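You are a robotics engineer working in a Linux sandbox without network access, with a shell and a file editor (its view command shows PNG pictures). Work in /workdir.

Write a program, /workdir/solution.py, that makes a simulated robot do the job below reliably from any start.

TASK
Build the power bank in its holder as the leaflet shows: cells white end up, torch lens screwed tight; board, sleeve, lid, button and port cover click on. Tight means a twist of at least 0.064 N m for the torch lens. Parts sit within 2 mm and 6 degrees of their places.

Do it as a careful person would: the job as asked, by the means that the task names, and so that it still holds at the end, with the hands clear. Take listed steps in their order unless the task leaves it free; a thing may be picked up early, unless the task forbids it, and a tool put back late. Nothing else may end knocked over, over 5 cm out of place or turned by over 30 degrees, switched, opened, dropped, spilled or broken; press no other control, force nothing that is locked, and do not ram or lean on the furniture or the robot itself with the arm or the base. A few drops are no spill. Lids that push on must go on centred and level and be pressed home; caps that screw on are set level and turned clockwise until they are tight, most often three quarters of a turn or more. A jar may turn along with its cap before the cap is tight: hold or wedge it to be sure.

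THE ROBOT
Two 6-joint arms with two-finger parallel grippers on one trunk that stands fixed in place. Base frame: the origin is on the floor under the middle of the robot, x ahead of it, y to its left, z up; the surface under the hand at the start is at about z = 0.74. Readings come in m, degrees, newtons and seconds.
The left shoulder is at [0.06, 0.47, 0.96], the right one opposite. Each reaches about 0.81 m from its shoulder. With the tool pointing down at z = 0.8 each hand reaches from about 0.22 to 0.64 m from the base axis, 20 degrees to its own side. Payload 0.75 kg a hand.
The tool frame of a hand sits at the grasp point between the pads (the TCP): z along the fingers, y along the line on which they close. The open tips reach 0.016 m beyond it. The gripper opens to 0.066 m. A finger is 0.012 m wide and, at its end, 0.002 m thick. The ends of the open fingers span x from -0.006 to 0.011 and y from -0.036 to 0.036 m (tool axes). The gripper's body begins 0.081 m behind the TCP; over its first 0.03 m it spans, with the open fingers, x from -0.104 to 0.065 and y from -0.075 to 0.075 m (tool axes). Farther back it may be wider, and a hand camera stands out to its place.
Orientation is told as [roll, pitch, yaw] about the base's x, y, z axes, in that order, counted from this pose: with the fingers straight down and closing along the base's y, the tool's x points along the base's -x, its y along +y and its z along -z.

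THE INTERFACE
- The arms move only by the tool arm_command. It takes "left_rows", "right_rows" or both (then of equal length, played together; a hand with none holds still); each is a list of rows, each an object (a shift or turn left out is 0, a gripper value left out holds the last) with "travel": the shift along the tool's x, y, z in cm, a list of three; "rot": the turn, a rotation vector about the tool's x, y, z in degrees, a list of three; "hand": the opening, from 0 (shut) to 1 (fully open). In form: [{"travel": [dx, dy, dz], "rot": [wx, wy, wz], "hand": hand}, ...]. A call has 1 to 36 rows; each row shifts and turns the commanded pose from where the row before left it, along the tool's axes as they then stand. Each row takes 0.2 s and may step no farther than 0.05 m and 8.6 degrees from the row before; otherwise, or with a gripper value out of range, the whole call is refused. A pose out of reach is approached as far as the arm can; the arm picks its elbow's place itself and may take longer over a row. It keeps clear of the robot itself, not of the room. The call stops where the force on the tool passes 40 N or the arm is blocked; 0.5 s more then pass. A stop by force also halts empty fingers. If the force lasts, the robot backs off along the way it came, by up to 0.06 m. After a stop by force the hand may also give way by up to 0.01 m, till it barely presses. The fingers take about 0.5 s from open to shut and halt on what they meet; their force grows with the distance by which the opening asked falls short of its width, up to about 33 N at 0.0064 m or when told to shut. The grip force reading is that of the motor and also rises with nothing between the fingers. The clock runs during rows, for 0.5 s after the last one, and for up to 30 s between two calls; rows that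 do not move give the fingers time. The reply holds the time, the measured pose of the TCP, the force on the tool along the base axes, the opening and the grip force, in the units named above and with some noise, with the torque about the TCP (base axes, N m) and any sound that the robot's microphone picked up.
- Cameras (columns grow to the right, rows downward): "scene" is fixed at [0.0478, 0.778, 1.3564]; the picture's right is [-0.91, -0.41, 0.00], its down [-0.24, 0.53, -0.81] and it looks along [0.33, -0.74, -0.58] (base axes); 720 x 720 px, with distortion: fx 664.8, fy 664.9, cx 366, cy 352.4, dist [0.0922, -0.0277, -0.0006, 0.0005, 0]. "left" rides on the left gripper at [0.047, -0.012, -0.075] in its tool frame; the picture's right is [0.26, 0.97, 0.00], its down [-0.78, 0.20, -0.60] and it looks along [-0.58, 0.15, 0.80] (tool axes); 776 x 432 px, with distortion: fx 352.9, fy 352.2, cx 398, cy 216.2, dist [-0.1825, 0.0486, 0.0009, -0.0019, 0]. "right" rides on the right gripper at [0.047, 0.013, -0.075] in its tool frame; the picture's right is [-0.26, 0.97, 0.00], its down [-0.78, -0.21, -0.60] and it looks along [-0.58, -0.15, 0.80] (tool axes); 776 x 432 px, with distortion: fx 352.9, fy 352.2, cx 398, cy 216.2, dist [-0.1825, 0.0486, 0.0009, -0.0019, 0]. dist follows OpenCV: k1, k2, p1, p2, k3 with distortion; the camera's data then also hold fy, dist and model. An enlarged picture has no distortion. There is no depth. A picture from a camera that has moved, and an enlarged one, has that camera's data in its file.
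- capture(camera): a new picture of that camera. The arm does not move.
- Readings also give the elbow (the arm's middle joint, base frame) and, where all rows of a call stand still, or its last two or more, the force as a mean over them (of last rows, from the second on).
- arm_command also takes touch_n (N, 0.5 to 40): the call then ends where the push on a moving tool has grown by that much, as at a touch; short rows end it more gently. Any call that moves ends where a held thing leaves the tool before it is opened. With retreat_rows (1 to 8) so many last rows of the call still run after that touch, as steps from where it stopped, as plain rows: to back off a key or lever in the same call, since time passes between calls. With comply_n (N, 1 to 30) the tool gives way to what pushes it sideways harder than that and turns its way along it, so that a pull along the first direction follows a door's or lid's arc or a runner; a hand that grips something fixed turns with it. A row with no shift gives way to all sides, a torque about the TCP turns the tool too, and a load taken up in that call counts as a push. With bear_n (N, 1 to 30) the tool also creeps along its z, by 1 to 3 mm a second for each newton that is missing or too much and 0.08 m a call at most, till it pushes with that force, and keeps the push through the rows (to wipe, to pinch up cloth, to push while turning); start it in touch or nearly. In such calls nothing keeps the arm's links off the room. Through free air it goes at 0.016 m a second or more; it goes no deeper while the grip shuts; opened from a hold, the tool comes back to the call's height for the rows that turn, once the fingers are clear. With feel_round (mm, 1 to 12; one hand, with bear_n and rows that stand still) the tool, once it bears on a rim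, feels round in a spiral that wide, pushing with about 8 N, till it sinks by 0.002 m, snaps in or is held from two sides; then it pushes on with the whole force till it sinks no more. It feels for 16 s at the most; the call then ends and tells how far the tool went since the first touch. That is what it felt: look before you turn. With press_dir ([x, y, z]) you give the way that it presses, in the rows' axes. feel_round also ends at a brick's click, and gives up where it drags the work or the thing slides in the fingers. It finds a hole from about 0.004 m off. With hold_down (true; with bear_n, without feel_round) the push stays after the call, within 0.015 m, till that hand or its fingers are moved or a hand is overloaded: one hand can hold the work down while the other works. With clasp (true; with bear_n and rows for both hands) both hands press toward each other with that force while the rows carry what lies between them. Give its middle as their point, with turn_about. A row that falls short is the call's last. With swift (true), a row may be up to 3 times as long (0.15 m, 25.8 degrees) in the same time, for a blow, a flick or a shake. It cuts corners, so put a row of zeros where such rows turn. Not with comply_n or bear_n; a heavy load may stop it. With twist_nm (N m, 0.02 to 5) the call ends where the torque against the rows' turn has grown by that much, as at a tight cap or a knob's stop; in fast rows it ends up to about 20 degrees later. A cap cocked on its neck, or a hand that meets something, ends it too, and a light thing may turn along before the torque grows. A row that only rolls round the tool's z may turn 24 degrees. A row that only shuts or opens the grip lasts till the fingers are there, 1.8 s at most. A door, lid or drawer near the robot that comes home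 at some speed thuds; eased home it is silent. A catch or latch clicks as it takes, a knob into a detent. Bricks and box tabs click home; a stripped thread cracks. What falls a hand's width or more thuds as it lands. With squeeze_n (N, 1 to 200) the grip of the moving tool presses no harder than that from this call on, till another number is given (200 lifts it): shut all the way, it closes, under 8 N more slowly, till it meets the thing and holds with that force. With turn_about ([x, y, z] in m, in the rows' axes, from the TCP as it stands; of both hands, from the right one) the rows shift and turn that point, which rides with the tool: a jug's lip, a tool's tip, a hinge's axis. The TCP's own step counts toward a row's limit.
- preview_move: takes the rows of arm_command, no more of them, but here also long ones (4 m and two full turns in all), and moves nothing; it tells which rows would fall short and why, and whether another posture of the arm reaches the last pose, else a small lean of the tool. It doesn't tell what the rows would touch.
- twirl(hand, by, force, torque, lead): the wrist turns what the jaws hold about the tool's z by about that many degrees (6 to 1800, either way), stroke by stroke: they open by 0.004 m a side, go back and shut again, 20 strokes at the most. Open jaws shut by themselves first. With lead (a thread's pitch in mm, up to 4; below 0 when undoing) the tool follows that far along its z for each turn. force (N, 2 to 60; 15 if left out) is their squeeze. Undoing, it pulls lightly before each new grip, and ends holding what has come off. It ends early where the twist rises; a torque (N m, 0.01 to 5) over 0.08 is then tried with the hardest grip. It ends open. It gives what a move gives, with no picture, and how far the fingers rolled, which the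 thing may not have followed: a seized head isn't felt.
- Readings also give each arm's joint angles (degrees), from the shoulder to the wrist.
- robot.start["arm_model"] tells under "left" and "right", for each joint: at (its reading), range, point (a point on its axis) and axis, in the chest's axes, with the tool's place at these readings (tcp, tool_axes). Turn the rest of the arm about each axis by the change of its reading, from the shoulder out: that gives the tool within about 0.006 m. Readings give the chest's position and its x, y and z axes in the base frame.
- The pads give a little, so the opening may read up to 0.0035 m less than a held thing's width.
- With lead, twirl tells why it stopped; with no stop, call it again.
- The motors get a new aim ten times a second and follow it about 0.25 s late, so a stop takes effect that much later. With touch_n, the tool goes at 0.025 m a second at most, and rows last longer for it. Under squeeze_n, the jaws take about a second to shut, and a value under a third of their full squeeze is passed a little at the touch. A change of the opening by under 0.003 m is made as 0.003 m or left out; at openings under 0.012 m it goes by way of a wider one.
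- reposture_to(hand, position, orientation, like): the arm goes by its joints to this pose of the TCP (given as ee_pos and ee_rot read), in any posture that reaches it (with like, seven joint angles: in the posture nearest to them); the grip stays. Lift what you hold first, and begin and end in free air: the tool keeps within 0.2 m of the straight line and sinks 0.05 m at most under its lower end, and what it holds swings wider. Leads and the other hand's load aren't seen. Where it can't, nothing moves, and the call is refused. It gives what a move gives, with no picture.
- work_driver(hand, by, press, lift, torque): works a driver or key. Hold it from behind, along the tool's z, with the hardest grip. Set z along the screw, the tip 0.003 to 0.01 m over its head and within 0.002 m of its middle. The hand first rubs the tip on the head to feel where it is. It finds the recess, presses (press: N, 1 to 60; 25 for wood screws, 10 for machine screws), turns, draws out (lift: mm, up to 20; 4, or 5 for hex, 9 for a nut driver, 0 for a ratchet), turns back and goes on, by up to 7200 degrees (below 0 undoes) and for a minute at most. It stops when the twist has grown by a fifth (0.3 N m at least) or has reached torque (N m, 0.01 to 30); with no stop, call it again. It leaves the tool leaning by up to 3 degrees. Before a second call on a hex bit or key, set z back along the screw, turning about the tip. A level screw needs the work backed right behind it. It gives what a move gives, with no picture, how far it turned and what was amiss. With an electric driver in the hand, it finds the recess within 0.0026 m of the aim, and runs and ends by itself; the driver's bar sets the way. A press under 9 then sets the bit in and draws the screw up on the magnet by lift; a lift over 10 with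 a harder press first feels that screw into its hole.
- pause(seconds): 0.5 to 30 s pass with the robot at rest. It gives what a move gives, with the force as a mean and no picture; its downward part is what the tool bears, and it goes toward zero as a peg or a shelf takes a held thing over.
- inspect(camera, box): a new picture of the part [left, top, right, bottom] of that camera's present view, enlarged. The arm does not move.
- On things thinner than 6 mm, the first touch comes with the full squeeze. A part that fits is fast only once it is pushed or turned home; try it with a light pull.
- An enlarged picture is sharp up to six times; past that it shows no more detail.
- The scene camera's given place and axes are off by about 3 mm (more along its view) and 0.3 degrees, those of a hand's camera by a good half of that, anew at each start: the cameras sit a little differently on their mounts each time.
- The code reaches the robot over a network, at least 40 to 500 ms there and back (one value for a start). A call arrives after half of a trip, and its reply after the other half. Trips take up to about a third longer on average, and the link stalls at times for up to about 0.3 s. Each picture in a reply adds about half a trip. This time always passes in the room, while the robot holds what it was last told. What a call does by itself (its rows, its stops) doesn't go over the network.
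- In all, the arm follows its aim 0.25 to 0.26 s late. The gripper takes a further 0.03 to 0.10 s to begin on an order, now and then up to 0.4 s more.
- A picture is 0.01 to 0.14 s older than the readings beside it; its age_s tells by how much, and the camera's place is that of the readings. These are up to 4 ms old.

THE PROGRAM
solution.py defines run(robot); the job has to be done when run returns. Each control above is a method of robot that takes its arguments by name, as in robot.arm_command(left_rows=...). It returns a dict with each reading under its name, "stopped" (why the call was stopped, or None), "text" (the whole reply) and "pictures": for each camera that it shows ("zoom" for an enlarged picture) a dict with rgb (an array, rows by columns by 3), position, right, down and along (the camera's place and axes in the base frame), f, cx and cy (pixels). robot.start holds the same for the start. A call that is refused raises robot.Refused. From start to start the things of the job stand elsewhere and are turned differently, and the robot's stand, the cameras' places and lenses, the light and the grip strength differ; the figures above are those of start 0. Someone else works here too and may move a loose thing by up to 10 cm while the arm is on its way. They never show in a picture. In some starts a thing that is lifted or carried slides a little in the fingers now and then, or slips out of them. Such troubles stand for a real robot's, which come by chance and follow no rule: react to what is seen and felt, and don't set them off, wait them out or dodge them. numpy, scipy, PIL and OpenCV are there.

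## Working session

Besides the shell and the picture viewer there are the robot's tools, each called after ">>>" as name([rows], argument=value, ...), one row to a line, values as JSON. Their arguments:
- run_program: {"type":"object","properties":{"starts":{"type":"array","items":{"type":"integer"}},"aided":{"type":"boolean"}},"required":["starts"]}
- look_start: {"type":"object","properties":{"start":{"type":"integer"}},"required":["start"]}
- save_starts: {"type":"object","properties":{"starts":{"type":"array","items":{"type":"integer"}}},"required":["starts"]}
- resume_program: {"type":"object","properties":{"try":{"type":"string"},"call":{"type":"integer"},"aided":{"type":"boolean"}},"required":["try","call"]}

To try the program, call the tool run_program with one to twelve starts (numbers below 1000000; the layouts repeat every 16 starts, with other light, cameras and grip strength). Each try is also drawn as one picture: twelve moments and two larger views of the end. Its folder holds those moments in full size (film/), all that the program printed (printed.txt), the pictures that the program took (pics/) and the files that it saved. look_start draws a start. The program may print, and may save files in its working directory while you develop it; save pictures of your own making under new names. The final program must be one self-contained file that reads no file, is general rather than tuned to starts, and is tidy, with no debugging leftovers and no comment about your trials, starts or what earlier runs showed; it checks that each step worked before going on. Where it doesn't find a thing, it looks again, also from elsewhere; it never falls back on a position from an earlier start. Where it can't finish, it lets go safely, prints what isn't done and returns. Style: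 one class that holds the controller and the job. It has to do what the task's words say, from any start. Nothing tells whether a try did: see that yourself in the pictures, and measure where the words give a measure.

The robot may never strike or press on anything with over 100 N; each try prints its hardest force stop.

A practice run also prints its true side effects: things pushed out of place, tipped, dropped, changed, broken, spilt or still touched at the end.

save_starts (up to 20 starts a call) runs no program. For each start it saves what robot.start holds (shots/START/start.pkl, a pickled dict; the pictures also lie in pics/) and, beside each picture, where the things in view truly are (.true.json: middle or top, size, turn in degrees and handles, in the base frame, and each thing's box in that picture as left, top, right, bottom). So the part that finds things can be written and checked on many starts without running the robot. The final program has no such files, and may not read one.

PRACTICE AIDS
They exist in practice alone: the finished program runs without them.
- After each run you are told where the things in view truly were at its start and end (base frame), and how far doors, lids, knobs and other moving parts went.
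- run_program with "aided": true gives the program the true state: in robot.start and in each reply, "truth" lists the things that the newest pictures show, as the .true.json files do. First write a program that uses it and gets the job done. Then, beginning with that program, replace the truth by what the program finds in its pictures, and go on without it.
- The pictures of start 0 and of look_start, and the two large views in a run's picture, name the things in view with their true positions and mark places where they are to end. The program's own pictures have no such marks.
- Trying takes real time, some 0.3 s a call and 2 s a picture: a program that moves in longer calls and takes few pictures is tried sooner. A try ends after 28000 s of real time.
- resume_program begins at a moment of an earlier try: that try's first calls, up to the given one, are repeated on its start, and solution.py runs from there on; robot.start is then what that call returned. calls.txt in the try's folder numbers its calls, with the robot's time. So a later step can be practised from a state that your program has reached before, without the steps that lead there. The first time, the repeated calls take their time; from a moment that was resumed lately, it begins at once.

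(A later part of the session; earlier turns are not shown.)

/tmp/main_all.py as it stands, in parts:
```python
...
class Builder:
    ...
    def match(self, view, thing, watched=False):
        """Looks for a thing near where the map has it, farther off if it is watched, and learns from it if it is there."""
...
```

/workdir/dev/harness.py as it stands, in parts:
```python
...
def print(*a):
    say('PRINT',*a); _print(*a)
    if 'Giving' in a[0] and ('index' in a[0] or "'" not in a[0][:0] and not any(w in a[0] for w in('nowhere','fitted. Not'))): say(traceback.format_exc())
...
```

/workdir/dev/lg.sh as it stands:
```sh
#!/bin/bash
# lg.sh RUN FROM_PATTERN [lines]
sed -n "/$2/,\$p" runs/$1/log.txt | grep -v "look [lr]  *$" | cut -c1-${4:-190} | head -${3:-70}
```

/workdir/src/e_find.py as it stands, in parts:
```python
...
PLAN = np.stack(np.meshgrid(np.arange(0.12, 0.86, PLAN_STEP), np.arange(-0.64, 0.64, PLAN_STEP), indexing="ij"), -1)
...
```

```bash
cd /workdir; grep -h "   ! " runs/*/log.txt | sed -E 's/^   ! [0-9]+ //' | sed -E 's/[0-9]+(\.[0-9]+)?/N/g' | cut -c1-150 | sort | uniq -c | sort -rn | head -30; cat dev/offline.py | head -60
```

```text
     33 ['heard: snap']
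     26 ['left hand out of reach, approached as far as the arm can: row N (row N: joint N at its end (N is at the shoulder); short by N m and N degrees)']
     10 ['stopped in row N (left hand): the held thing left the tool; the commanded pose is now the measured one']
      9 ['stopped in row N (left hand): the torque grew by the amount asked; the commanded pose is now the measured one']
      6 ['left hand out of reach, approached as far as the arm can: row N (row N: joint N, N at its end (N is at the shoulder); short by N m and N degrees)']
      6 ['left hand out of reach, approached as far as the arm can: row N (row N: joint N at its end (N is at the should']
      5 ['stopped in row N (right hand): the held thing left the tool; the commanded pose is now the measured one']
      5 ["right hand out of reach, approached as far as the arm can: row N (row N: the arm would meet the robot's body; short by N m and N degrees)"]
      5 ["left hand out of reach, approached as far as the arm can: row N (row N: the arm would meet the robot's body; s"]
      3 ['the left tool went since the first touch: [N, -N, -N]', 'stopped in row N (left hand): it sank and bears again, or is held from two sides; the comma
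      2 ['the left tool went since the first touch: [-N, N, -N]']
      2 ['right hand out of reach, approached as far as the arm can: row N (row N: the arm is stretched; short by N m and N degrees)']
      2 ['left hand out of reach, approached as far as the arm can: row N (row N: the arm is stretched; short by N m and N degrees)']
      2 ['heard: thud']
      2 ["left hand out of reach, approached as far as the arm can: row N (row N: the arm can't take that pose from this"]
      1 ['the right tool went since the first touch: [N, N, -N]']
      1 ['the left tool went since the first touch: [N, N, -N]']
      1 ['stopped in row N (right hand): the force on the tool passed its limit at N N (the readings are from after the']
      1 ['left hand out of reach, approached as far as the arm can: row N (row N: joint N at its end (N is at the shou']
      1 ['heard: thud', 'stopped in row N (left hand): the held thing left the tool; the commanded pose is now the measured one']
      1 ['fingers rolled: N', 'strokes: N', 'stopped: the twist at the wrist rose to the torque asked for']
      1 ["right hand out of reach, approached as far as the arm can: row N (row N: the arm would meet the robot's body; "]
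      1 ["left hand out of reach, approached as far as the arm can: row N (row N: the arm can't take that pose from th"]
import sys; sys.path.insert(0,'/workdir/dev')
from core import *
NAMES={'blue contact plate':'blue','deep cell frame':'deep','round cell':'cell','shallow cell frame':'shallow','red contact plate':'red','charger board':'board','power bank sleeve':'sleeve','power bank lid':'lid'}
def truth(start):
    T=[]
    for f in glob.glob('/workdir/shots/%d/pics/*.true.json'%(start%16)):
        d=json.load(open(f)); d=d['things'] if isinstance(d,dict) and 'things' in d else d
        for t in d:
            if t['name'] in NAMES and not any(np.linalg.norm(np.array(t['centre'])-u['centre'])<0.003 for u in T): T.append(t)
    return [(NAMES[t['name']],flat_pose(*t['centre'][:2],t['foot_top_z'][0],t['yaw']*DEG)) for t in T]
class Tape:
    """plays back the pictures of a run"""
    Refused=ValueError
    def __init__(s,d):
        s.d=d; s.tape=loadall(d+'/tape.pkl'); s.start=s.tape[0][3]; s.V=views_of(d); s.n=0
    def seek(s,b,n):
        s.n=n; b.reply=[t[3] for t in s.tape if t[0]<n and t[1]!='capture'][-1]
        return [a for a in b.arms if a.name==s.V[n][1]][0]
    def capture(s,camera): return dict(pictures={camera:load_pic(s.V[s.n][0])})
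```

```bash
cd /workdir; dev/lg.sh 028_start57 "PLAN sleeve" 170 150 | awk 'NR<12 || NR>100'
```

```text
479 814s PLAN sleeve [642.7 -271.3 739.7 -0.1 -0.1 2.1] right direct cost 5.9 lean 40 at [30.0 0.0 73.1] cpu 0.3
483 835s look r holder:26/0.96/1 
483 835s PLAN sleeve [642.7 -271.3 739.7 -0.1 -0.1 2.1] right direct cost 5.7 lean 40 at [30.0 0.0 73.1] cpu 0.3
486 848s look r holder?:0/0.00/0 sleeve:334/0.89/4 
488 850s look r holder?:0/0.00/0 sleeve:273/0.87/2 
492 858s steer 4 [2.0 1.2 3.9 0.1 -0.5 0.1] [0.7 0.4 1.1 0.2 -0.2 -0.2]
493 859s attach sleeve width 50.6 33.2
495 861s look r holder?:0/0.00/0 sleeve:281/1.00/1 hand[1.3 -0.1 0.4 -0.2 0.4 -0.3]
498 875s look r holder:62/0.60/3 sleeve:280/0.99/0 hand[1.3 -0.1 0.3 -0.2 0.4 -0.3]
500 877s look r deep?:27/0.30/0 red?:51/0.04/0 holder:179/0.87/5 sleeve:280/1.00/0 hand[1.3 -0.1 0.4 -0.2 0.4 -0.3]
    f 501 [2.1 -0.3 63.8 -0.4 0.0 180.0] F [-5.8 -4.5 2.3]
    f 600 [-0.5 -0.4 63.8 -0.2 0.4 0.2] F [-2.1 0.9 1.4]
    f 601 [0.6 0.2 63.4 0.2 -0.1 0.2] F [3.2 -3.3 2.8]
    f 602 [1.7 -0.0 62.2 0.2 -0.3 0.1] F [-0.7 0.3 4.8]
604 1023s look l holder?:0/0.00/0 shallow?:70/0.33/2 sleeve:300/0.97/8 hand[-0.2 -0.1 -0.4 0.9 -2.6 0.3]
    f 605 [-1.0 1.3 64.1 -0.1 0.2 -0.1] F [-1.5 1.6 -0.1]
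    f 606 [-0.8 1.6 64.0 0.1 0.1 -0.1] F [1.7 -0.3 1.6]
    f 607 [0.3 1.9 63.9 0.2 -0.2 0.1] F [1.6 -0.7 11.5]
609 1030s look l holder?:0/0.00/0 shallow?:69/0.41/3 sleeve:300/0.97/0 hand[-0.2 -0.1 -0.4 0.9 -3.0 0.3]
    f 610 [-1.1 0.1 63.4 -0.1 0.4 0.1] F [-1.9 1.7 1.2]
    f 611 [2.7 -0.4 60.3 -0.1 -0.3 0.0] F [2.8 -3.9 4.3]
    f 612 [3.9 -1.5 55.9 0.2 -0.2 -0.2] F [-0.5 -2.5 4.5]
    f 613 [4.9 -1.9 53.2 0.2 -0.4 -0.5] F [-1.8 -1.9 4.4]
    f 614 [1.3 -1.8 45.0 -0.0 0.3 -0.3] F [-1.3 -0.6 0.6]
    f 615 [2.0 -1.4 38.9 0.2 0.1 -0.3] F [0.5 -2.4 0.8]
    f 616 [2.2 -1.4 32.4 -0.2 -0.1 -0.3] F [0.3 -2.7 1.4]
    f 617 [1.9 -0.9 28.7 -0.2 -0.2 -0.2] F [-3.0 -0.7 4.9]
    f 618 [0.2 -0.7 27.8 -0.2 -0.2 0.3] F [2.2 -4.0 0.4]
619 1043s look l holder?:0/0.00/0 shallow?:27/0.19/4 sleeve?:208/0.17/4 hand[-0.2 -0.1 -0.4 0.9 -3.0 0.3]
    f 620 [-2.7 1.3 24.4 -0.4 0.2 0.4] F [-7.9 7.0 10.6]
    f 621 [-3.0 1.6 24.0 -0.2 0.2 0.5] F [-3.5 3.5 13.6]
    f 622 [-2.8 1.7 24.0 -0.2 0.2 0.5] F [-5.5 4.9 13.5]
    f 623 [-2.7 1.7 24.0 -0.4 0.3 0.4] F [-5.8 5.9 11.4]
    f 624 [-0.4 1.6 24.0 -0.2 0.2 0.5] F [-6.4 6.2 10.4]
    f 625 [-0.1 1.5 23.9 -0.1 0.1 0.5] F [-3.3 2.2 8.5]
    f 626 [-2.4 -1.2 23.7 -0.6 0.6 -0.2] F [3.4 -2.8 -1.6]
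627 1055s look l holder?:0/0.00/0 sleeve:201/0.59/5 hand[-1.6 0.2 0.4 0.7 -5.6 -0.1]
    f 628 [-1.6 -2.2 13.9 -0.6 0.8 -0.2] F [-2.6 1.9 0.1]
    f 629 [-0.9 -1.9 10.1 -0.4 0.6 0.4] F [-0.1 -1.0 0.6]
    f 630 [-0.9 -2.0 10.1 -0.4 0.6 0.4] F [1.3 -1.9 0.2]
631 1060s look l holder?:0/0.00/0 sleeve:205/0.85/7 hand[-4.2 -0.0 -1.2 0.7 -8.6 0.4]
    f 632 [-1.2 -0.7 3.9 -0.4 0.3 0.3] F [-7.2 5.7 11.2]
    f 633 [-1.1 -0.7 3.6 -0.6 0.1 0.4] F [-7.1 5.8 12.0]
   push 32
    p 634 [0.2 0.8 -0.8] F [-4.3 3.8 14.0]
    p 635 [0.3 0.8 -0.9] F [-2.7 1.7 21.4]
    p 636 [0.5 0.6 -1.0] F [0.3 -1.0 26.4]
    p 637 [0.5 0.6 -1.1] F [-0.5 0.8 29.5]
    p 638 [-0.0 0.8 -1.5] F [-0.1 -0.1 31.6]
    p 639 [-0.4 1.0 -1.5] F [-4.9 3.0 1.9]
    f 640 [-2.6 -1.4 3.2 -0.6 0.8 -0.2] F [3.3 -1.7 -3.5]
641 1072s look l holder?:0/0.00/0 sleeve:201/0.96/8 hand[-1.5 -0.0 -2.0 0.7 -8.7 0.3]
    f 642 [-4.1 -0.6 3.5 -0.7 0.5 0.4] F [-8.7 8.9 12.2]
    f 643 [-3.3 -0.2 3.6 -0.9 0.5 0.5] F [-8.8 9.7 12.3]
    f 644 [-3.2 0.0 3.5 -0.8 0.6 0.5] F [-8.3 9.6 14.2]
    f 645 [-3.2 -0.1 4.6 -0.8 0.7 0.5] F [-2.5 3.0 -2.8]
646 1079s look l holder?:0/0.00/0 shallow?:50/0.18/3 sleeve:202/0.93/2 board?:148/0.48/49 hand[-1.8 -0.1 -2.2 0.9 -9.5 0.4]
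    f 647 [-2.0 0.5 3.8 -1.0 0.4 0.4] F [-8.4 8.3 13.4]
   push 32
    p 648 [0.0 1.6 -1.1] F [-7.4 7.0 14.7]
    p 649 [0.1 1.7 -1.1] F [-6.4 6.5 19.7]
    p 650 [0.1 1.5 -1.3] F [-2.8 4.0 26.2]
    p 651 [0.3 1.5 -1.6] F [-3.2 4.0 30.4]
    p 652 [-0.8 1.9 -5.8] F [-1.2 3.1 30.7]
    p 653 [-0.8 1.9 -5.5] F [-9.7 8.8 4.7]
    f 654 [0.2 0.5 -1.9 -1.6 1.7 -0.1] F [-3.0 2.9 0.3]
656 1091s look l holder?:0/0.00/0 shallow?:34/0.29/11 sleeve:182/0.87/7 
656 1091s REL sleeve [-6.0 -0.3 -1.0 2.2 0.2 0.4] 
656 1091s PLAN sleeve [481.5 99.2 752.7 0.2 -2.2 -89.7] left direct cost 0.9 lean -8 at [0.0 0.0 74.0] cpu 0.6
658 1095s look l holder?:10/0.80/2 sleeve:235/0.91/5 
660 1097s look l holder?:0/0.00/0 sleeve:250/0.98/9 
662 1101s steer 2 [0.4 -0.3 2.3 -0.3 -0.1 0.2] [0.4 -0.1 1.6 -0.3 -0.2 0.1]
663 1102s attach sleeve width 50.6 32.6
   ! 664 ['stopped in row 4 (left hand): the held thing left the tool; the commanded pose is now the measured one']
PRINT Trying again: the sleeve left the fingers.
666 1106s ROUND sleeve [480.2 100.7 787.8 0.4 -1.3 -89.6]
668 1114s look l deep?:179/0.25/3 red?:78/0.06/0 holder:42/0.67/3 shallow?:66/0.42/25 cell?:29/0.00/0 
670 1117s look l red?:53/0.38/23 holder:32/0.94/5 
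672 1120s look l deep?:151/0.30/19 red?:73/0.25/0 holder:37/0.81/1 cell?:29/0.00/0 cell?:35/0.54/2 
674 1122s look l deep?:147/0.12/13 red?:77/0.10/3 holder:35/0.91/1 shallow?:69/0.14/1 cell?:39/0.33/4 
676 1124s look l deep?:83/0.00/0 red?:32/0.22/4 holder?:57/0.32/1 cell?:26/0.00/0 cell?:30/0.00/0 
```

```bash
cd /workdir; dev/lg.sh 028_start57 "PLAN sleeve" 102 140 | awk 'NR>=12' | awk 'NR%2==0 || /look|PLAN|REL/' | head -64; ls runs/028_start57; cat runs/028_start57/printed.txt | tail -5; cat dev/show.py
```

```text
    f 503 [-0.5 1.2 64.0 -0.4 0.9 179.3] F [-3.2 -4.0 7.2]
505 883s look r red?:68/0.00/0 holder:160/0.88/2 shallow?:51/0.08/6 sleeve:214/0.99/0 board?:140/0.33/39 hand[1.3 -0.0 0.2 -0.3 0.0 -0.2]
    f 507 [-0.6 1.2 63.8 -0.5 0.7 179.4] F [4.7 2.8 5.4]
510 889s look r red?:71/0.28/15 holder:160/0.89/1 shallow?:55/0.15/10 sleeve:261/0.92/1 board?:140/0.22/8 hand[1.3 0.1 0.1 -0.5 -0.2 -0.3]
    f 512 [0.2 1.1 64.0 -0.5 0.5 179.5] F [-1.4 -2.0 6.7]
    f 514 [2.6 -0.6 66.9 -0.6 -0.4 179.7] F [-0.8 -0.2 -1.6]
515 895s look r red?:69/0.03/2 holder:160/0.94/1 sleeve:215/1.00/1 board?:188/0.46/25 hand[1.3 0.1 0.1 -0.4 -0.4 -0.2]
    f 516 [1.3 0.0 64.1 -0.4 -0.0 179.9] F [-2.8 -3.1 2.5]
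    f 518 [-0.7 1.5 64.3 -0.3 0.7 179.6] F [-5.0 -4.4 3.9]
520 901s look r red?:69/0.00/0 holder:104/0.93/1 sleeve:215/1.00/0 board?:188/0.37/3 hand[1.3 0.1 -0.0 -0.5 -0.8 -0.2]
    f 522 [-0.3 1.1 64.8 -0.3 0.7 179.3] F [0.3 0.7 7.5]
    f 524 [3.2 -2.0 66.6 -0.6 -0.5 179.9] F [-2.3 -2.3 -1.4]
525 907s look r red?:68/0.00/0 holder:110/0.75/1 sleeve:260/1.00/1 board?:184/0.30/10 hand[1.3 0.2 -0.1 -0.7 -1.0 -0.3]
    f 526 [1.5 -0.4 64.8 -0.3 0.1 180.0] F [-4.4 -4.1 3.6]
    f 528 [-1.4 1.8 65.2 -0.3 0.8 179.3] F [0.2 0.4 7.4]
530 913s look r red?:69/0.28/6 holder:115/0.82/0 sleeve:250/0.92/1 board?:180/0.28/3 hand[1.2 0.2 -0.3 -0.7 -1.5 -0.2]
532 915s look r red?:69/0.28/7 holder:120/0.67/0 sleeve:215/1.00/0 hand[1.2 0.2 -0.2 -0.6 -1.5 -0.2]
    f 534 [-0.6 1.3 64.8 -0.6 0.8 179.2] F [0.6 -0.8 7.6]
    f 536 [3.4 -1.8 66.6 -0.6 -0.3 179.8] F [1.3 1.6 -3.2]
537 921s look r holder:120/0.70/2 shallow?:112/0.38/2 sleeve:260/0.97/3 board?:188/0.31/8 hand[1.3 0.3 -0.4 -1.0 -1.7 -0.2]
    f 538 [1.7 -0.2 65.3 -0.2 0.3 179.7] F [-1.5 -1.5 3.5]
    f 540 [-1.6 1.4 65.4 -0.5 1.1 179.3] F [-4.8 -4.5 6.0]
    f 542 [2.0 -0.1 68.0 -0.4 -0.2 179.8] F [1.7 2.6 -2.6]
543 929s look r holder:121/0.65/0 shallow?:93/0.45/6 sleeve:262/0.96/2 board?:140/0.51/54 hand[1.3 0.4 -0.7 -1.2 -2.5 -0.2]
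    f 544 [-0.2 -1.1 64.4 -0.5 0.3 179.7] F [-4.8 -4.2 4.4]
    f 546 [-1.5 0.3 62.6 -0.4 0.7 179.6] F [0.0 -0.1 4.4]
548 935s look r holder:129/0.64/6 sleeve:260/1.00/7 hand[1.4 0.3 -0.4 -0.8 -1.2 -0.4]
    f 550 [-1.1 0.6 61.7 -0.3 0.5 179.8] F [-0.9 -1.5 5.2]
    f 552 [0.9 -1.2 45.8 -0.2 -0.0 -179.9] F [0.5 0.9 0.8]
    f 554 [0.6 -1.8 27.3 -0.2 -0.2 -179.8] F [-0.2 0.2 0.3]
556 945s look r holder?:71/0.03/0 sleeve:229/0.69/7 hand[2.2 0.6 0.3 -0.7 1.0 -0.6]
    f 558 [-0.0 -2.8 7.8 -0.5 -0.3 -179.8] F [-2.0 -0.4 0.5]
560 950s look r holder?:60/0.23/3 shallow?:66/0.33/2 sleeve:142/1.00/5 board?:123/0.38/14 hand[2.2 0.4 0.4 -0.5 5.2 -0.8]
    f 562 [-2.9 -6.5 5.0 -0.1 0.3 -179.6] F [-3.2 0.0 2.7]
    f 564 [-0.3 -3.0 5.5 -0.4 0.4 -179.8] F [-3.9 -2.0 4.8]
    f 566 [-0.2 -4.7 3.9 -0.6 0.1 -179.9] F [-2.5 0.5 -1.3]
567 961s look r holder?:0/0.00/0 shallow?:68/0.01/1 sleeve:168/0.96/8 board?:111/0.05/1 hand[2.3 0.7 -1.0 1.2 5.5 -1.3]
    f 568 [0.2 -2.5 1.9 -0.1 -0.1 -179.3] F [-5.8 -4.4 1.8]
    f 570 [-0.3 -2.1 1.8 -0.0 0.2 -179.9] F [-1.1 1.1 2.1]
   push 32
    p 573 [-0.0 0.1 -0.4] F [2.0 4.6 15.9]
    p 575 [-1.2 -0.2 -1.4] F [-0.3 3.5 23.6]
    p 577 [-1.2 0.9 -0.5] F [-4.7 -2.8 -1.0]
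580 979s look r holder:63/0.87/3 sleeve:215/1.00/14 board?:125/0.41/9 
580 979s REL sleeve [-7.1 -0.7 0.1 1.3 -0.1 0.3] 
580 979s PLAN sleeve [480.7 100.3 753.5 -0.1 -1.3 -89.4] left direct cost 0.9 lean -8 at [0.0 0.0 74.0] cpu 0.5
584 999s look l deep?:35/0.00/0 red?:39/0.03/1 holder?:8/0.75/1 sleeve:239/1.00/4 
586 1001s look l holder?:0/0.00/0 sleeve:251/0.99/1 
588 1005s attach sleeve width 50.6 32.9
590 1006s look l holder:37/0.65/6 sleeve:238/0.98/2 board:157/0.85/16 hand[0.4 -0.0 -0.4 0.7 -0.2 0.6]
592 1009s look l deep?:26/0.00/0 holder?:0/0.00/0 shallow?:66/0.30/6 sleeve:305/0.98/0 hand[0.4 -0.0 -0.4 0.6 -0.2 0.6]
594 1011s look l deep?:26/0.00/0 holder:27/1.00/2 shallow?:53/0.15/3 sleeve:305/0.99/0 hand[0.4 -0.0 -0.3 0.7 -0.1 0.6]
    f 595 [-1.0 0.9 64.5 -0.1 0.3 -0.0] F [-0.2 -0.6 0.7]
    f 597 [0.3 1.7 63.8 0.4 -0.3 0.1] F [2.4 -1.6 11.8]
599 1017s look l deep:27/0.96/17 holder?:0/0.00/0 shallow?:71/0.35/7 sleeve:305/0.99/0 board:116/0.78/16 hand[0.3 -0.0 -0.4 0.7 -0.6 0.5]
    f 600 [-0.5 -0.4 63.8 -0.2 0.4 0.2] F [-2.1 0.9 1.4]
calls.txt
ck_blue.pkl
ck_board.pkl
ck_cell.pkl
ck_deep.pkl
ck_end.pkl
ck_red.pkl
ck_round279.pkl
ck_round666.pkl
ck_shallow.pkl
ck_sleeve.pkl
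film
film.png
log.txt
pics
printed.txt
solution.py
tape.pkl
views.pkl
Trying again: the cell left the fingers.
Trying again: the sleeve left the fingers.
Giving up: the sleeve is nowhere to be seen. Not fitted: sleeve, lid, lens, cover, button.
import sys; sys.path.insert(0,'/workdir/dev')
from core import *
import argparse
ap=argparse.ArgumentParser(); ap.add_argument('run'); ap.add_argument('n',nargs='*',type=int); ap.add_argument('-s',type=float,default=1); ap.add_argument('-c',type=int,nargs=4); ap.add_argument('-k',type=int,default=2); ap.add_argument('-p',action='store_true'); ap.add_argument('-o',default='a')
a=ap.parse_args(); V=views_of(a.run)
if not a.n: print(list(V)); sys.exit()
ims=[]
for n in a.n:
    n=min(V,key=lambda m:abs(m-n)); v,th=open_view(V[n]); ims.append(overlay(v,[] if a.p else th,a.s,a.c,'%d %s'%(n,v.name)))
save(mont(ims,min(a.k,len(ims))),'/workdir/dev/v/%s.png'%a.o)
```

```bash
cd /workdir; python3 dev/show.py runs/028_start57 500 520 556 560 567 580 668 672 -k 2
```

```text
(no output)
```

View /workdir/dev/v/a.png

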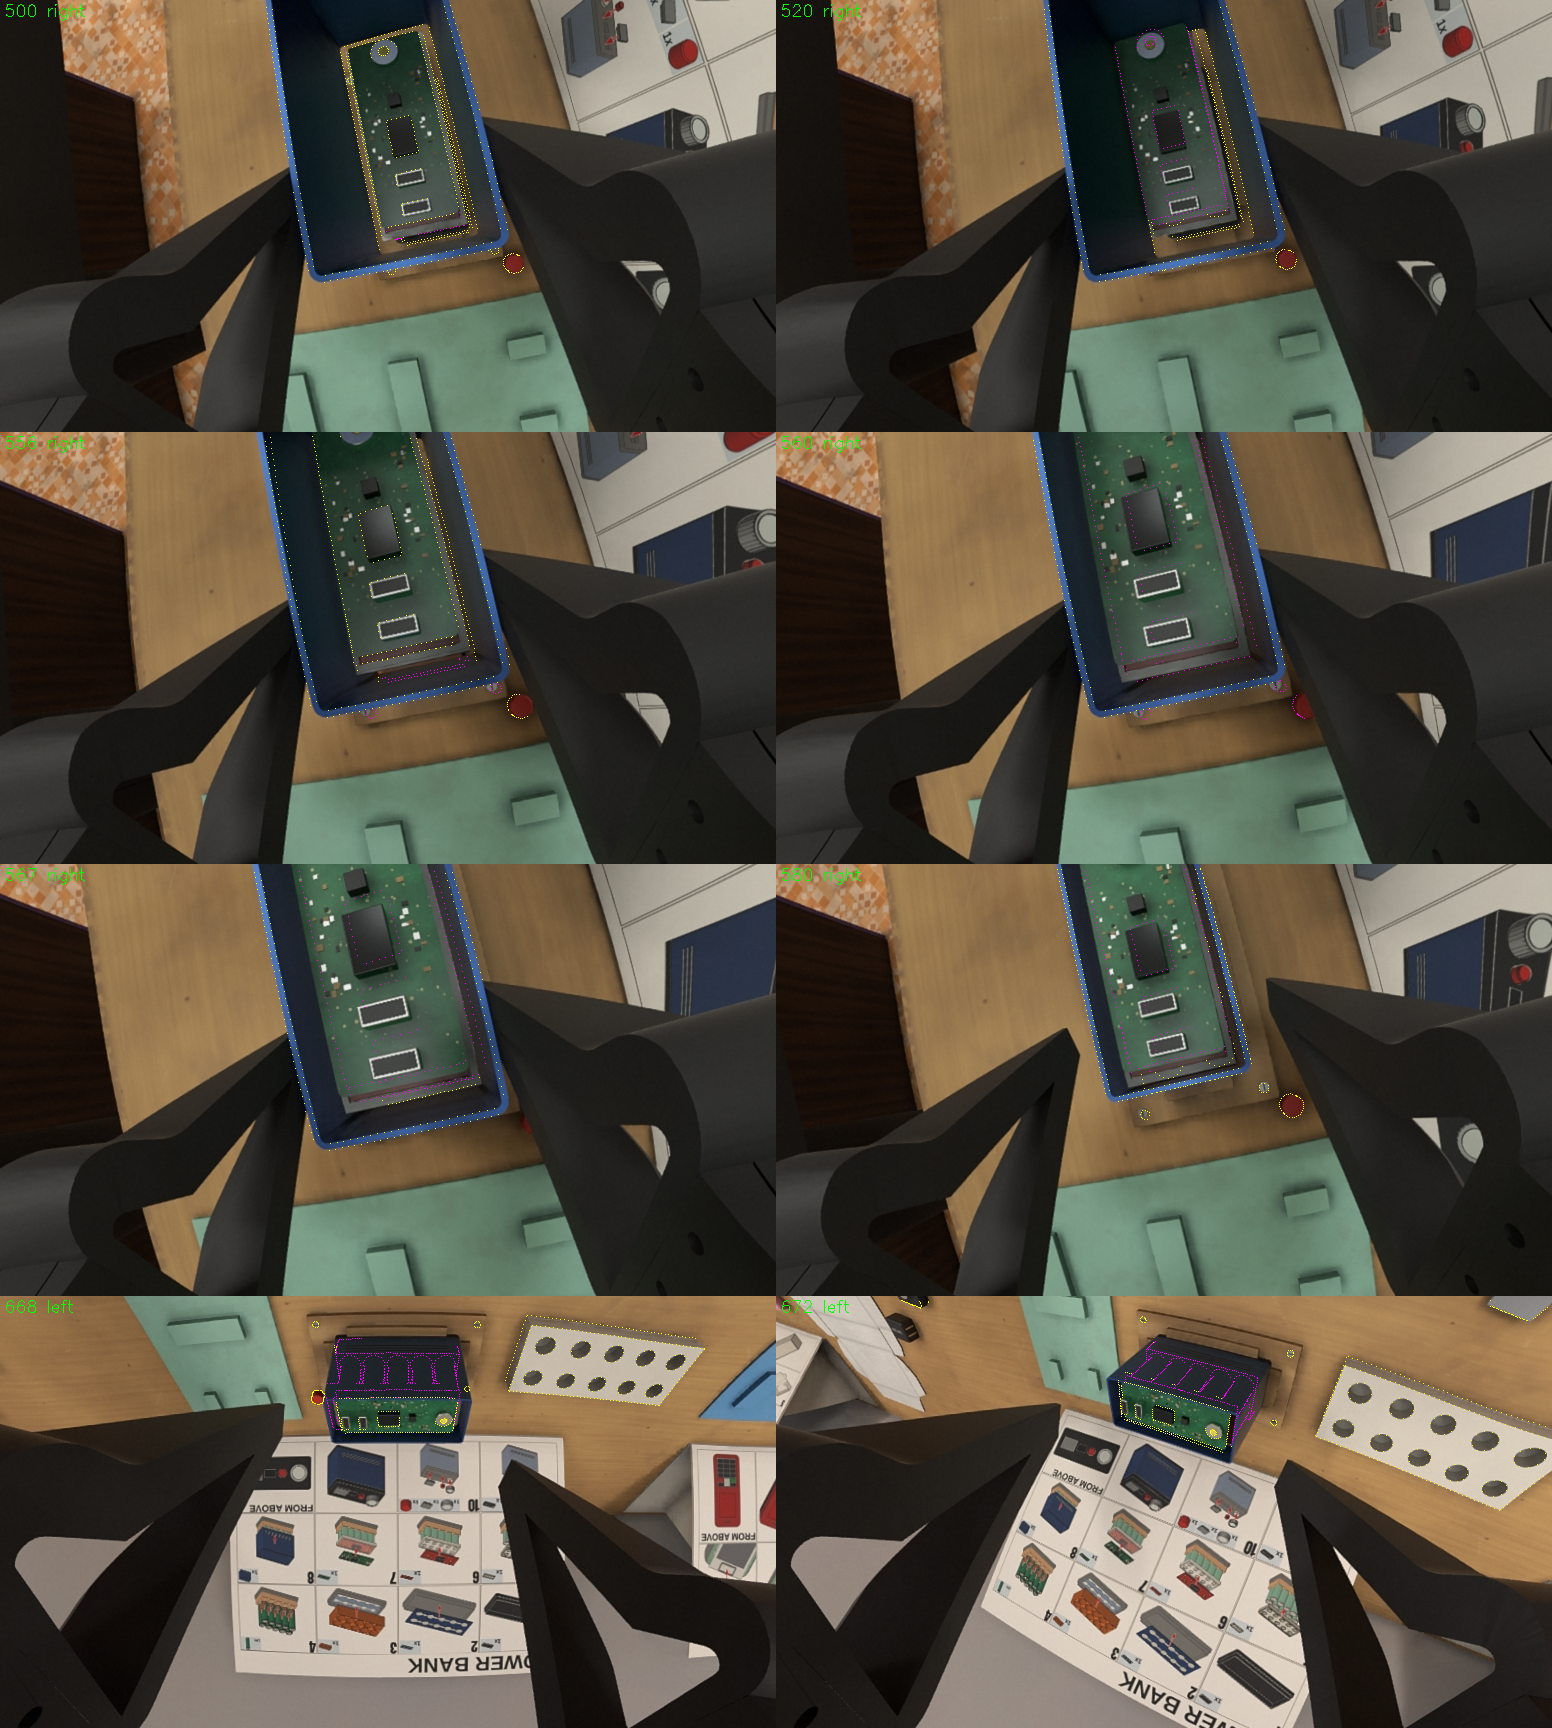

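```bash
cd /workdir; cat > dev/k16.py <<'E'
import re,sys,glob,collections
rows=[]
for f in sorted(sum([glob.glob('runs/%s_start*/log.txt'%r) for r in sys.argv[2:]],[])):
    cur=None
    for l in open(f):
        m=re.match(r'(\d+) (\d+)s PLAN (\w+) .* (left|right) (direct\S*|relay).* lean (-?\d+) at',l)
        if m: cur=dict(kind=m[3],arm=m[4][0],mode=m[5],lean=int(m[6]),n=0,f=f[5:17],t=int(m[2])); continue
        if cur and l.startswith('    f'): cur['n']+=1
        if cur and (' REL ' in l or 'Trying' in l):
            cur['ok']=' REL ' in l
            if cur['kind']==sys.argv[1] and cur['mode']!='relay' and cur['n']: rows.append(cur)
            cur=None
d=collections.defaultdict(list)
for r in rows: d[r['lean'],r['arm']].append('%d%s'%(r['n'],'' if r['ok'] else '!'))
for k in sorted(d): print(k,' '.join(d[k]))
E
python3 dev/k16.py cell 028 027 026; for k in deep shallow sleeve lid board red; do echo $k; python3 dev/k16.py $k 028 027 026; done
```

```text
(-56, 'r') 5
(-24, 'l') 12 19 3 3 7 39!
(-24, 'r') 4 4
(-16, 'l') 4 82! 3 6 4 6 40
(-16, 'r') 6
(-8, 'l') 3 3 4 3 3 5 3 3 3 8 10 7 8 3 15 6 12 7 4 5 10 4 6 3 3
(0, 'l') 3 3 4 5 4 3 4 4 3 4 4 3 4 4 4 3 4 3 3 4 3 7 5 3 10 7 7 9 6 8 3 3 3 5 3 4 4 4 3 4 4 4
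(8, 'l') 3 3 11 3 4 4 4 20 4 3 5 4 3 3
(16, 'l') 23! 3 7 38 5 5 16 8
(24, 'l') 4 3 6 6 32!
(32, 'l') 19 8 15 4 3 5 5 5 63 5 36! 21!
(40, 'l') 4 3 46! 41! 3
(48, 'l') 4
deep
(-32, 'l') 2
(-8, 'l') 7
(-8, 'r') 39!
(0, 'l') 8 4 3 5 9
(8, 'l') 3 3 3 3
(8, 'r') 25
(16, 'l') 2 5
shallow
(-40, 'r') 4
(-8, 'r') 20
(0, 'l') 7
(8, 'r') 43!
(16, 'r') 49!
(32, 'r') 3 15 9
(40, 'r') 7 8 4 5
sleeve
(-40, 'l') 74
(-8, 'l') 1! 36 59 13 12 37
(8, 'l') 14
(16, 'l') 45
(16, 'r') 72
(40, 'r') 70! 24 42 6! 12 56
(48, 'l') 18 46
lid
(-8, 'l') 7
(16, 'l') 6
(16, 'r') 7
(32, 'r') 15 9 5 3 2
(40, 'l') 8
(40, 'r') 7 6
board
(-40, 'r') 9 2
(0, 'l') 3 3 2
(8, 'l') 7
(24, 'r') 2
(40, 'r') 2
red
(-32, 'l') 6 6
(-24, 'l') 5 9
(0, 'l') 3
(24, 'l') 5 6
(32, 'r') 5 6
```

```bash
cd /workdir; dev/lg.sh 028_start49 "PLAN cell" 900 170 | awk '/Trying again: the cell isn/ && !f {f=1; for(i=(NR>22?NR-22:1);i<NR;i++) print a[i]} {a[NR]=$0} f && c++<24 {print}'
```

```text
    f 284 [0.7 0.6 23.1 0.1 -0.0 -105.8] F [-4.0 3.7 6.1]
286 529s look l deep:133/0.79/0 rack?:42/0.31/10 cell:50/0.70/3 hand[1.0 0.4 -2.8 -1.8 -2.7 0.1]
    f 287 [-2.8 1.1 24.4 0.2 -0.0 -105.8] F [-3.2 3.5 6.8]
    f 288 [-0.9 -0.0 24.2 0.3 -0.0 -106.1] F [-0.7 0.3 7.4]
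    f 289 [1.1 1.0 24.3 0.2 -0.1 -106.0] F [-0.6 1.0 5.8]
    f 290 [-0.2 0.8 23.9 0.5 -0.1 -106.2] F [1.7 -1.4 8.3]
    f 291 [0.3 1.1 23.9 0.3 -0.0 -105.7] F [-1.7 4.1 4.6]
    f 292 [-0.3 0.4 23.9 0.3 -0.1 -106.2] F [-2.9 4.1 5.1]
    f 293 [-2.4 -1.5 25.2 -0.1 0.3 -105.6] F [-4.7 3.6 -0.7]
294 543s look l deep:134/0.83/13 rack?:46/0.35/8 cell:58/0.55/8 hand[2.4 0.3 -6.5 -3.8 -3.1 0.1]
    f 300 [-3.8 -4.5 19.0 -0.1 0.3 -106.1] F [-0.6 -1.2 1.3]
    f 301 [-2.5 -5.8 9.3 -0.4 0.6 -106.2] F [-4.7 5.0 0.6]
    f 302 [-2.0 -5.0 8.9 -0.2 0.4 -105.9] F [0.2 0.0 0.8]
304 561s look l deep:186/0.68/14 holder?:85/0.53/6 rack?:57/0.28/9 cell:33/0.88/1 
304 561s REL cell [0.3 -5.2 -0.6 1.2 -0.5 0.2] 
304 561s PLAN cell [513.3 63.7 749.9 -0.5 -1.2 -88.8] left direct cost 1.4 lean -16 at [0.0 0.0 58.8] cpu 0.3
306 569s look l deep:210/0.85/1 rack?:151/0.78/82 cell:71/0.61/4 
308 571s look l deep:156/0.92/3 rack?:134/0.47/28 cell?:73/0.38/5 
312 580s steer 4 [1.2 -0.2 2.4 -0.2 -0.2 0.1] [0.2 0.3 1.5 -0.1 0.0 0.1]
313 582s attach cell width 16.8 32.8
315 583s look l deep:199/0.87/2 rack?:210/0.95/117 cell?:51/0.51/21 cell?:71/0.55/4 hand[0.0 0.0 0.0 0.0 0.0 0.0]
317 586s look l deep:216/0.81/1 rack?:228/0.95/133 cell?:46/0.43/0 cell?:72/0.51/3 hand[0.0 0.0 0.0 0.0 0.0 0.0]
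PRINT Trying again: the cell isn't where it should be.
320 598s look l deep:238/0.93/4 sleeve:419/0.84/17 cell:72/0.61/3 hand[0.9 2.3 -1.8 0.4 -0.2 0.0]
322 601s look l deep:67/0.99/0 cell:74/0.65/3 hand[0.2 4.0 -3.3 0.0 -0.9 0.0]
324 603s look l deep:39/1.00/1 cell:75/0.61/2 hand[-0.1 5.1 -4.3 0.2 -1.1 0.0]
    f 326 [0.5 -1.8 1.9 -0.2 -0.5 -151.1] F [-0.1 0.3 -0.3]
328 610s look l deep:85/0.96/1 cell?:95/0.42/4 
330 612s look l deep:133/0.96/1 cell?:91/0.40/3 
PRINT While putting it aside: the cell isn't where it should be.
331 614s ROUND cell [349.6 40.0 740.0 0.0 0.0 0.0]
333 622s look l deep:214/0.94/1 
335 629s look l deep:204/0.95/1 
337 635s look l deep:167/0.90/1 
339 640s look l deep:148/0.95/2 
341 647s look l deep:247/0.91/3 
  ends [[None, None, None, None, None], [None, -0.53, None, None, -0.42]]
341 647s FOUND [342.2 45.7 748.8] axis [ 0.49 -0.87  0.07] cpu 6
341 647s PLAN cell [553.1 310.6 742.9 -1.1 -0.0 2.6] left direct cost 1.3 lean 16 at [0.0 0.0 58.8] cpu 0.3
344 663s look l deep?:0/0.00/0 cell:81/0.99/3 
346 665s look l deep?:0/0.00/0 cell:78/0.82/6 
348 670s steer 2 [3.3 -1.7 2.0 -0.1 -0.1 -0.2] [0.2 0.0 0.5 0.1 0.1 -0.1]
349 672s attach cell width 16.8 33.5
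351 673s look l deep?:0/0.00/0 cell:48/0.90/1 hand[-0.5 -0.1 0.2 -1.3 -1.3 0.1]
353 680s look l deep:233/0.64/4 cell:49/0.96/3 hand[-0.6 0.1 0.3 -1.7 -2.5 0.1]
355 682s look l deep:173/0.75/1 cell:49/0.88/0 hand[-0.7 0.1 0.4 -1.8 -2.6 0.1]
```

```bash
cd /workdir; dev/lg.sh 028_start49 "PLAN cell" 900 170 | awk '$1>=262 && $1<=286 || ($1=="f" && $2>=262 && $2<=284)'; python3 dev/show.py runs/028_start49 277 286 294 304 308 317 -k 2 -s 2 -c 200 60 588 300
```

```text
    f 262 [0.4 -0.1 22.1 0.1 0.1 -106.1] F [-2.6 3.4 6.1]
    f 263 [-0.2 -0.2 22.1 0.1 0.2 -106.1] F [-3.7 3.5 5.7]
    f 264 [0.6 0.9 21.5 0.4 -0.1 -106.1] F [0.5 0.1 7.3]
    f 265 [0.7 2.5 21.3 0.7 -0.3 -106.1] F [2.1 -0.7 8.7]
    f 266 [1.3 4.1 21.3 0.9 -0.4 -106.1] F [-0.1 0.5 6.6]
268 498s look l deep:133/0.76/18 rack?:42/0.48/10 cell:54/0.69/1 hand[0.8 -0.2 -1.9 1.3 -0.9 0.1]
270 500s look l deep:131/0.74/9 holder?:129/0.49/5 rack?:42/0.40/10 cell:46/0.72/3 hand[0.8 0.0 -2.3 -0.2 -1.8 0.0]
    f 271 [-0.7 -1.1 24.1 0.4 0.1 -105.9] F [-3.5 4.3 7.3]
    f 272 [1.5 0.2 23.6 0.2 -0.0 -105.9] F [-2.0 1.5 6.3]
    f 273 [0.4 -0.2 23.8 0.2 0.1 -105.9] F [-3.4 4.3 5.6]
    f 274 [1.7 -0.1 23.4 0.1 -0.1 -105.9] F [-2.2 3.1 5.0]
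    f 275 [0.8 0.0 23.4 0.2 -0.1 -106.0] F [-3.0 2.3 6.2]
    f 276 [-0.9 -1.1 24.0 0.4 -0.1 -106.1] F [-0.7 0.0 7.2]
    f 277 [-2.5 -2.3 24.8 -0.1 0.3 -105.7] F [-3.4 3.4 -1.4]
278 514s look l deep:135/0.79/9 rack?:44/0.32/12 cell?:47/0.47/0 hand[0.8 0.0 -2.3 -0.2 -1.8 0.0]
    f 279 [1.2 0.5 23.4 0.2 -0.3 -105.8] F [0.8 -0.8 4.7]
    f 280 [0.2 0.3 23.1 0.2 -0.2 -105.9] F [-1.9 2.0 6.5]
    f 281 [-0.4 0.0 23.5 0.2 -0.0 -105.8] F [-3.5 3.2 7.0]
    f 282 [0.7 1.6 22.9 0.2 -0.0 -105.8] F [-3.9 4.5 5.3]
    f 283 [-1.0 -1.3 23.7 0.1 -0.1 -106.0] F [-4.3 4.3 5.7]
    f 284 [0.7 0.6 23.1 0.1 -0.0 -105.8] F [-4.0 3.7 6.1]
286 529s look l deep:133/0.79/0 rack?:42/0.31/10 cell:50/0.70/3 hand[1.0 0.4 -2.8 -1.8 -2.7 0.1]
```

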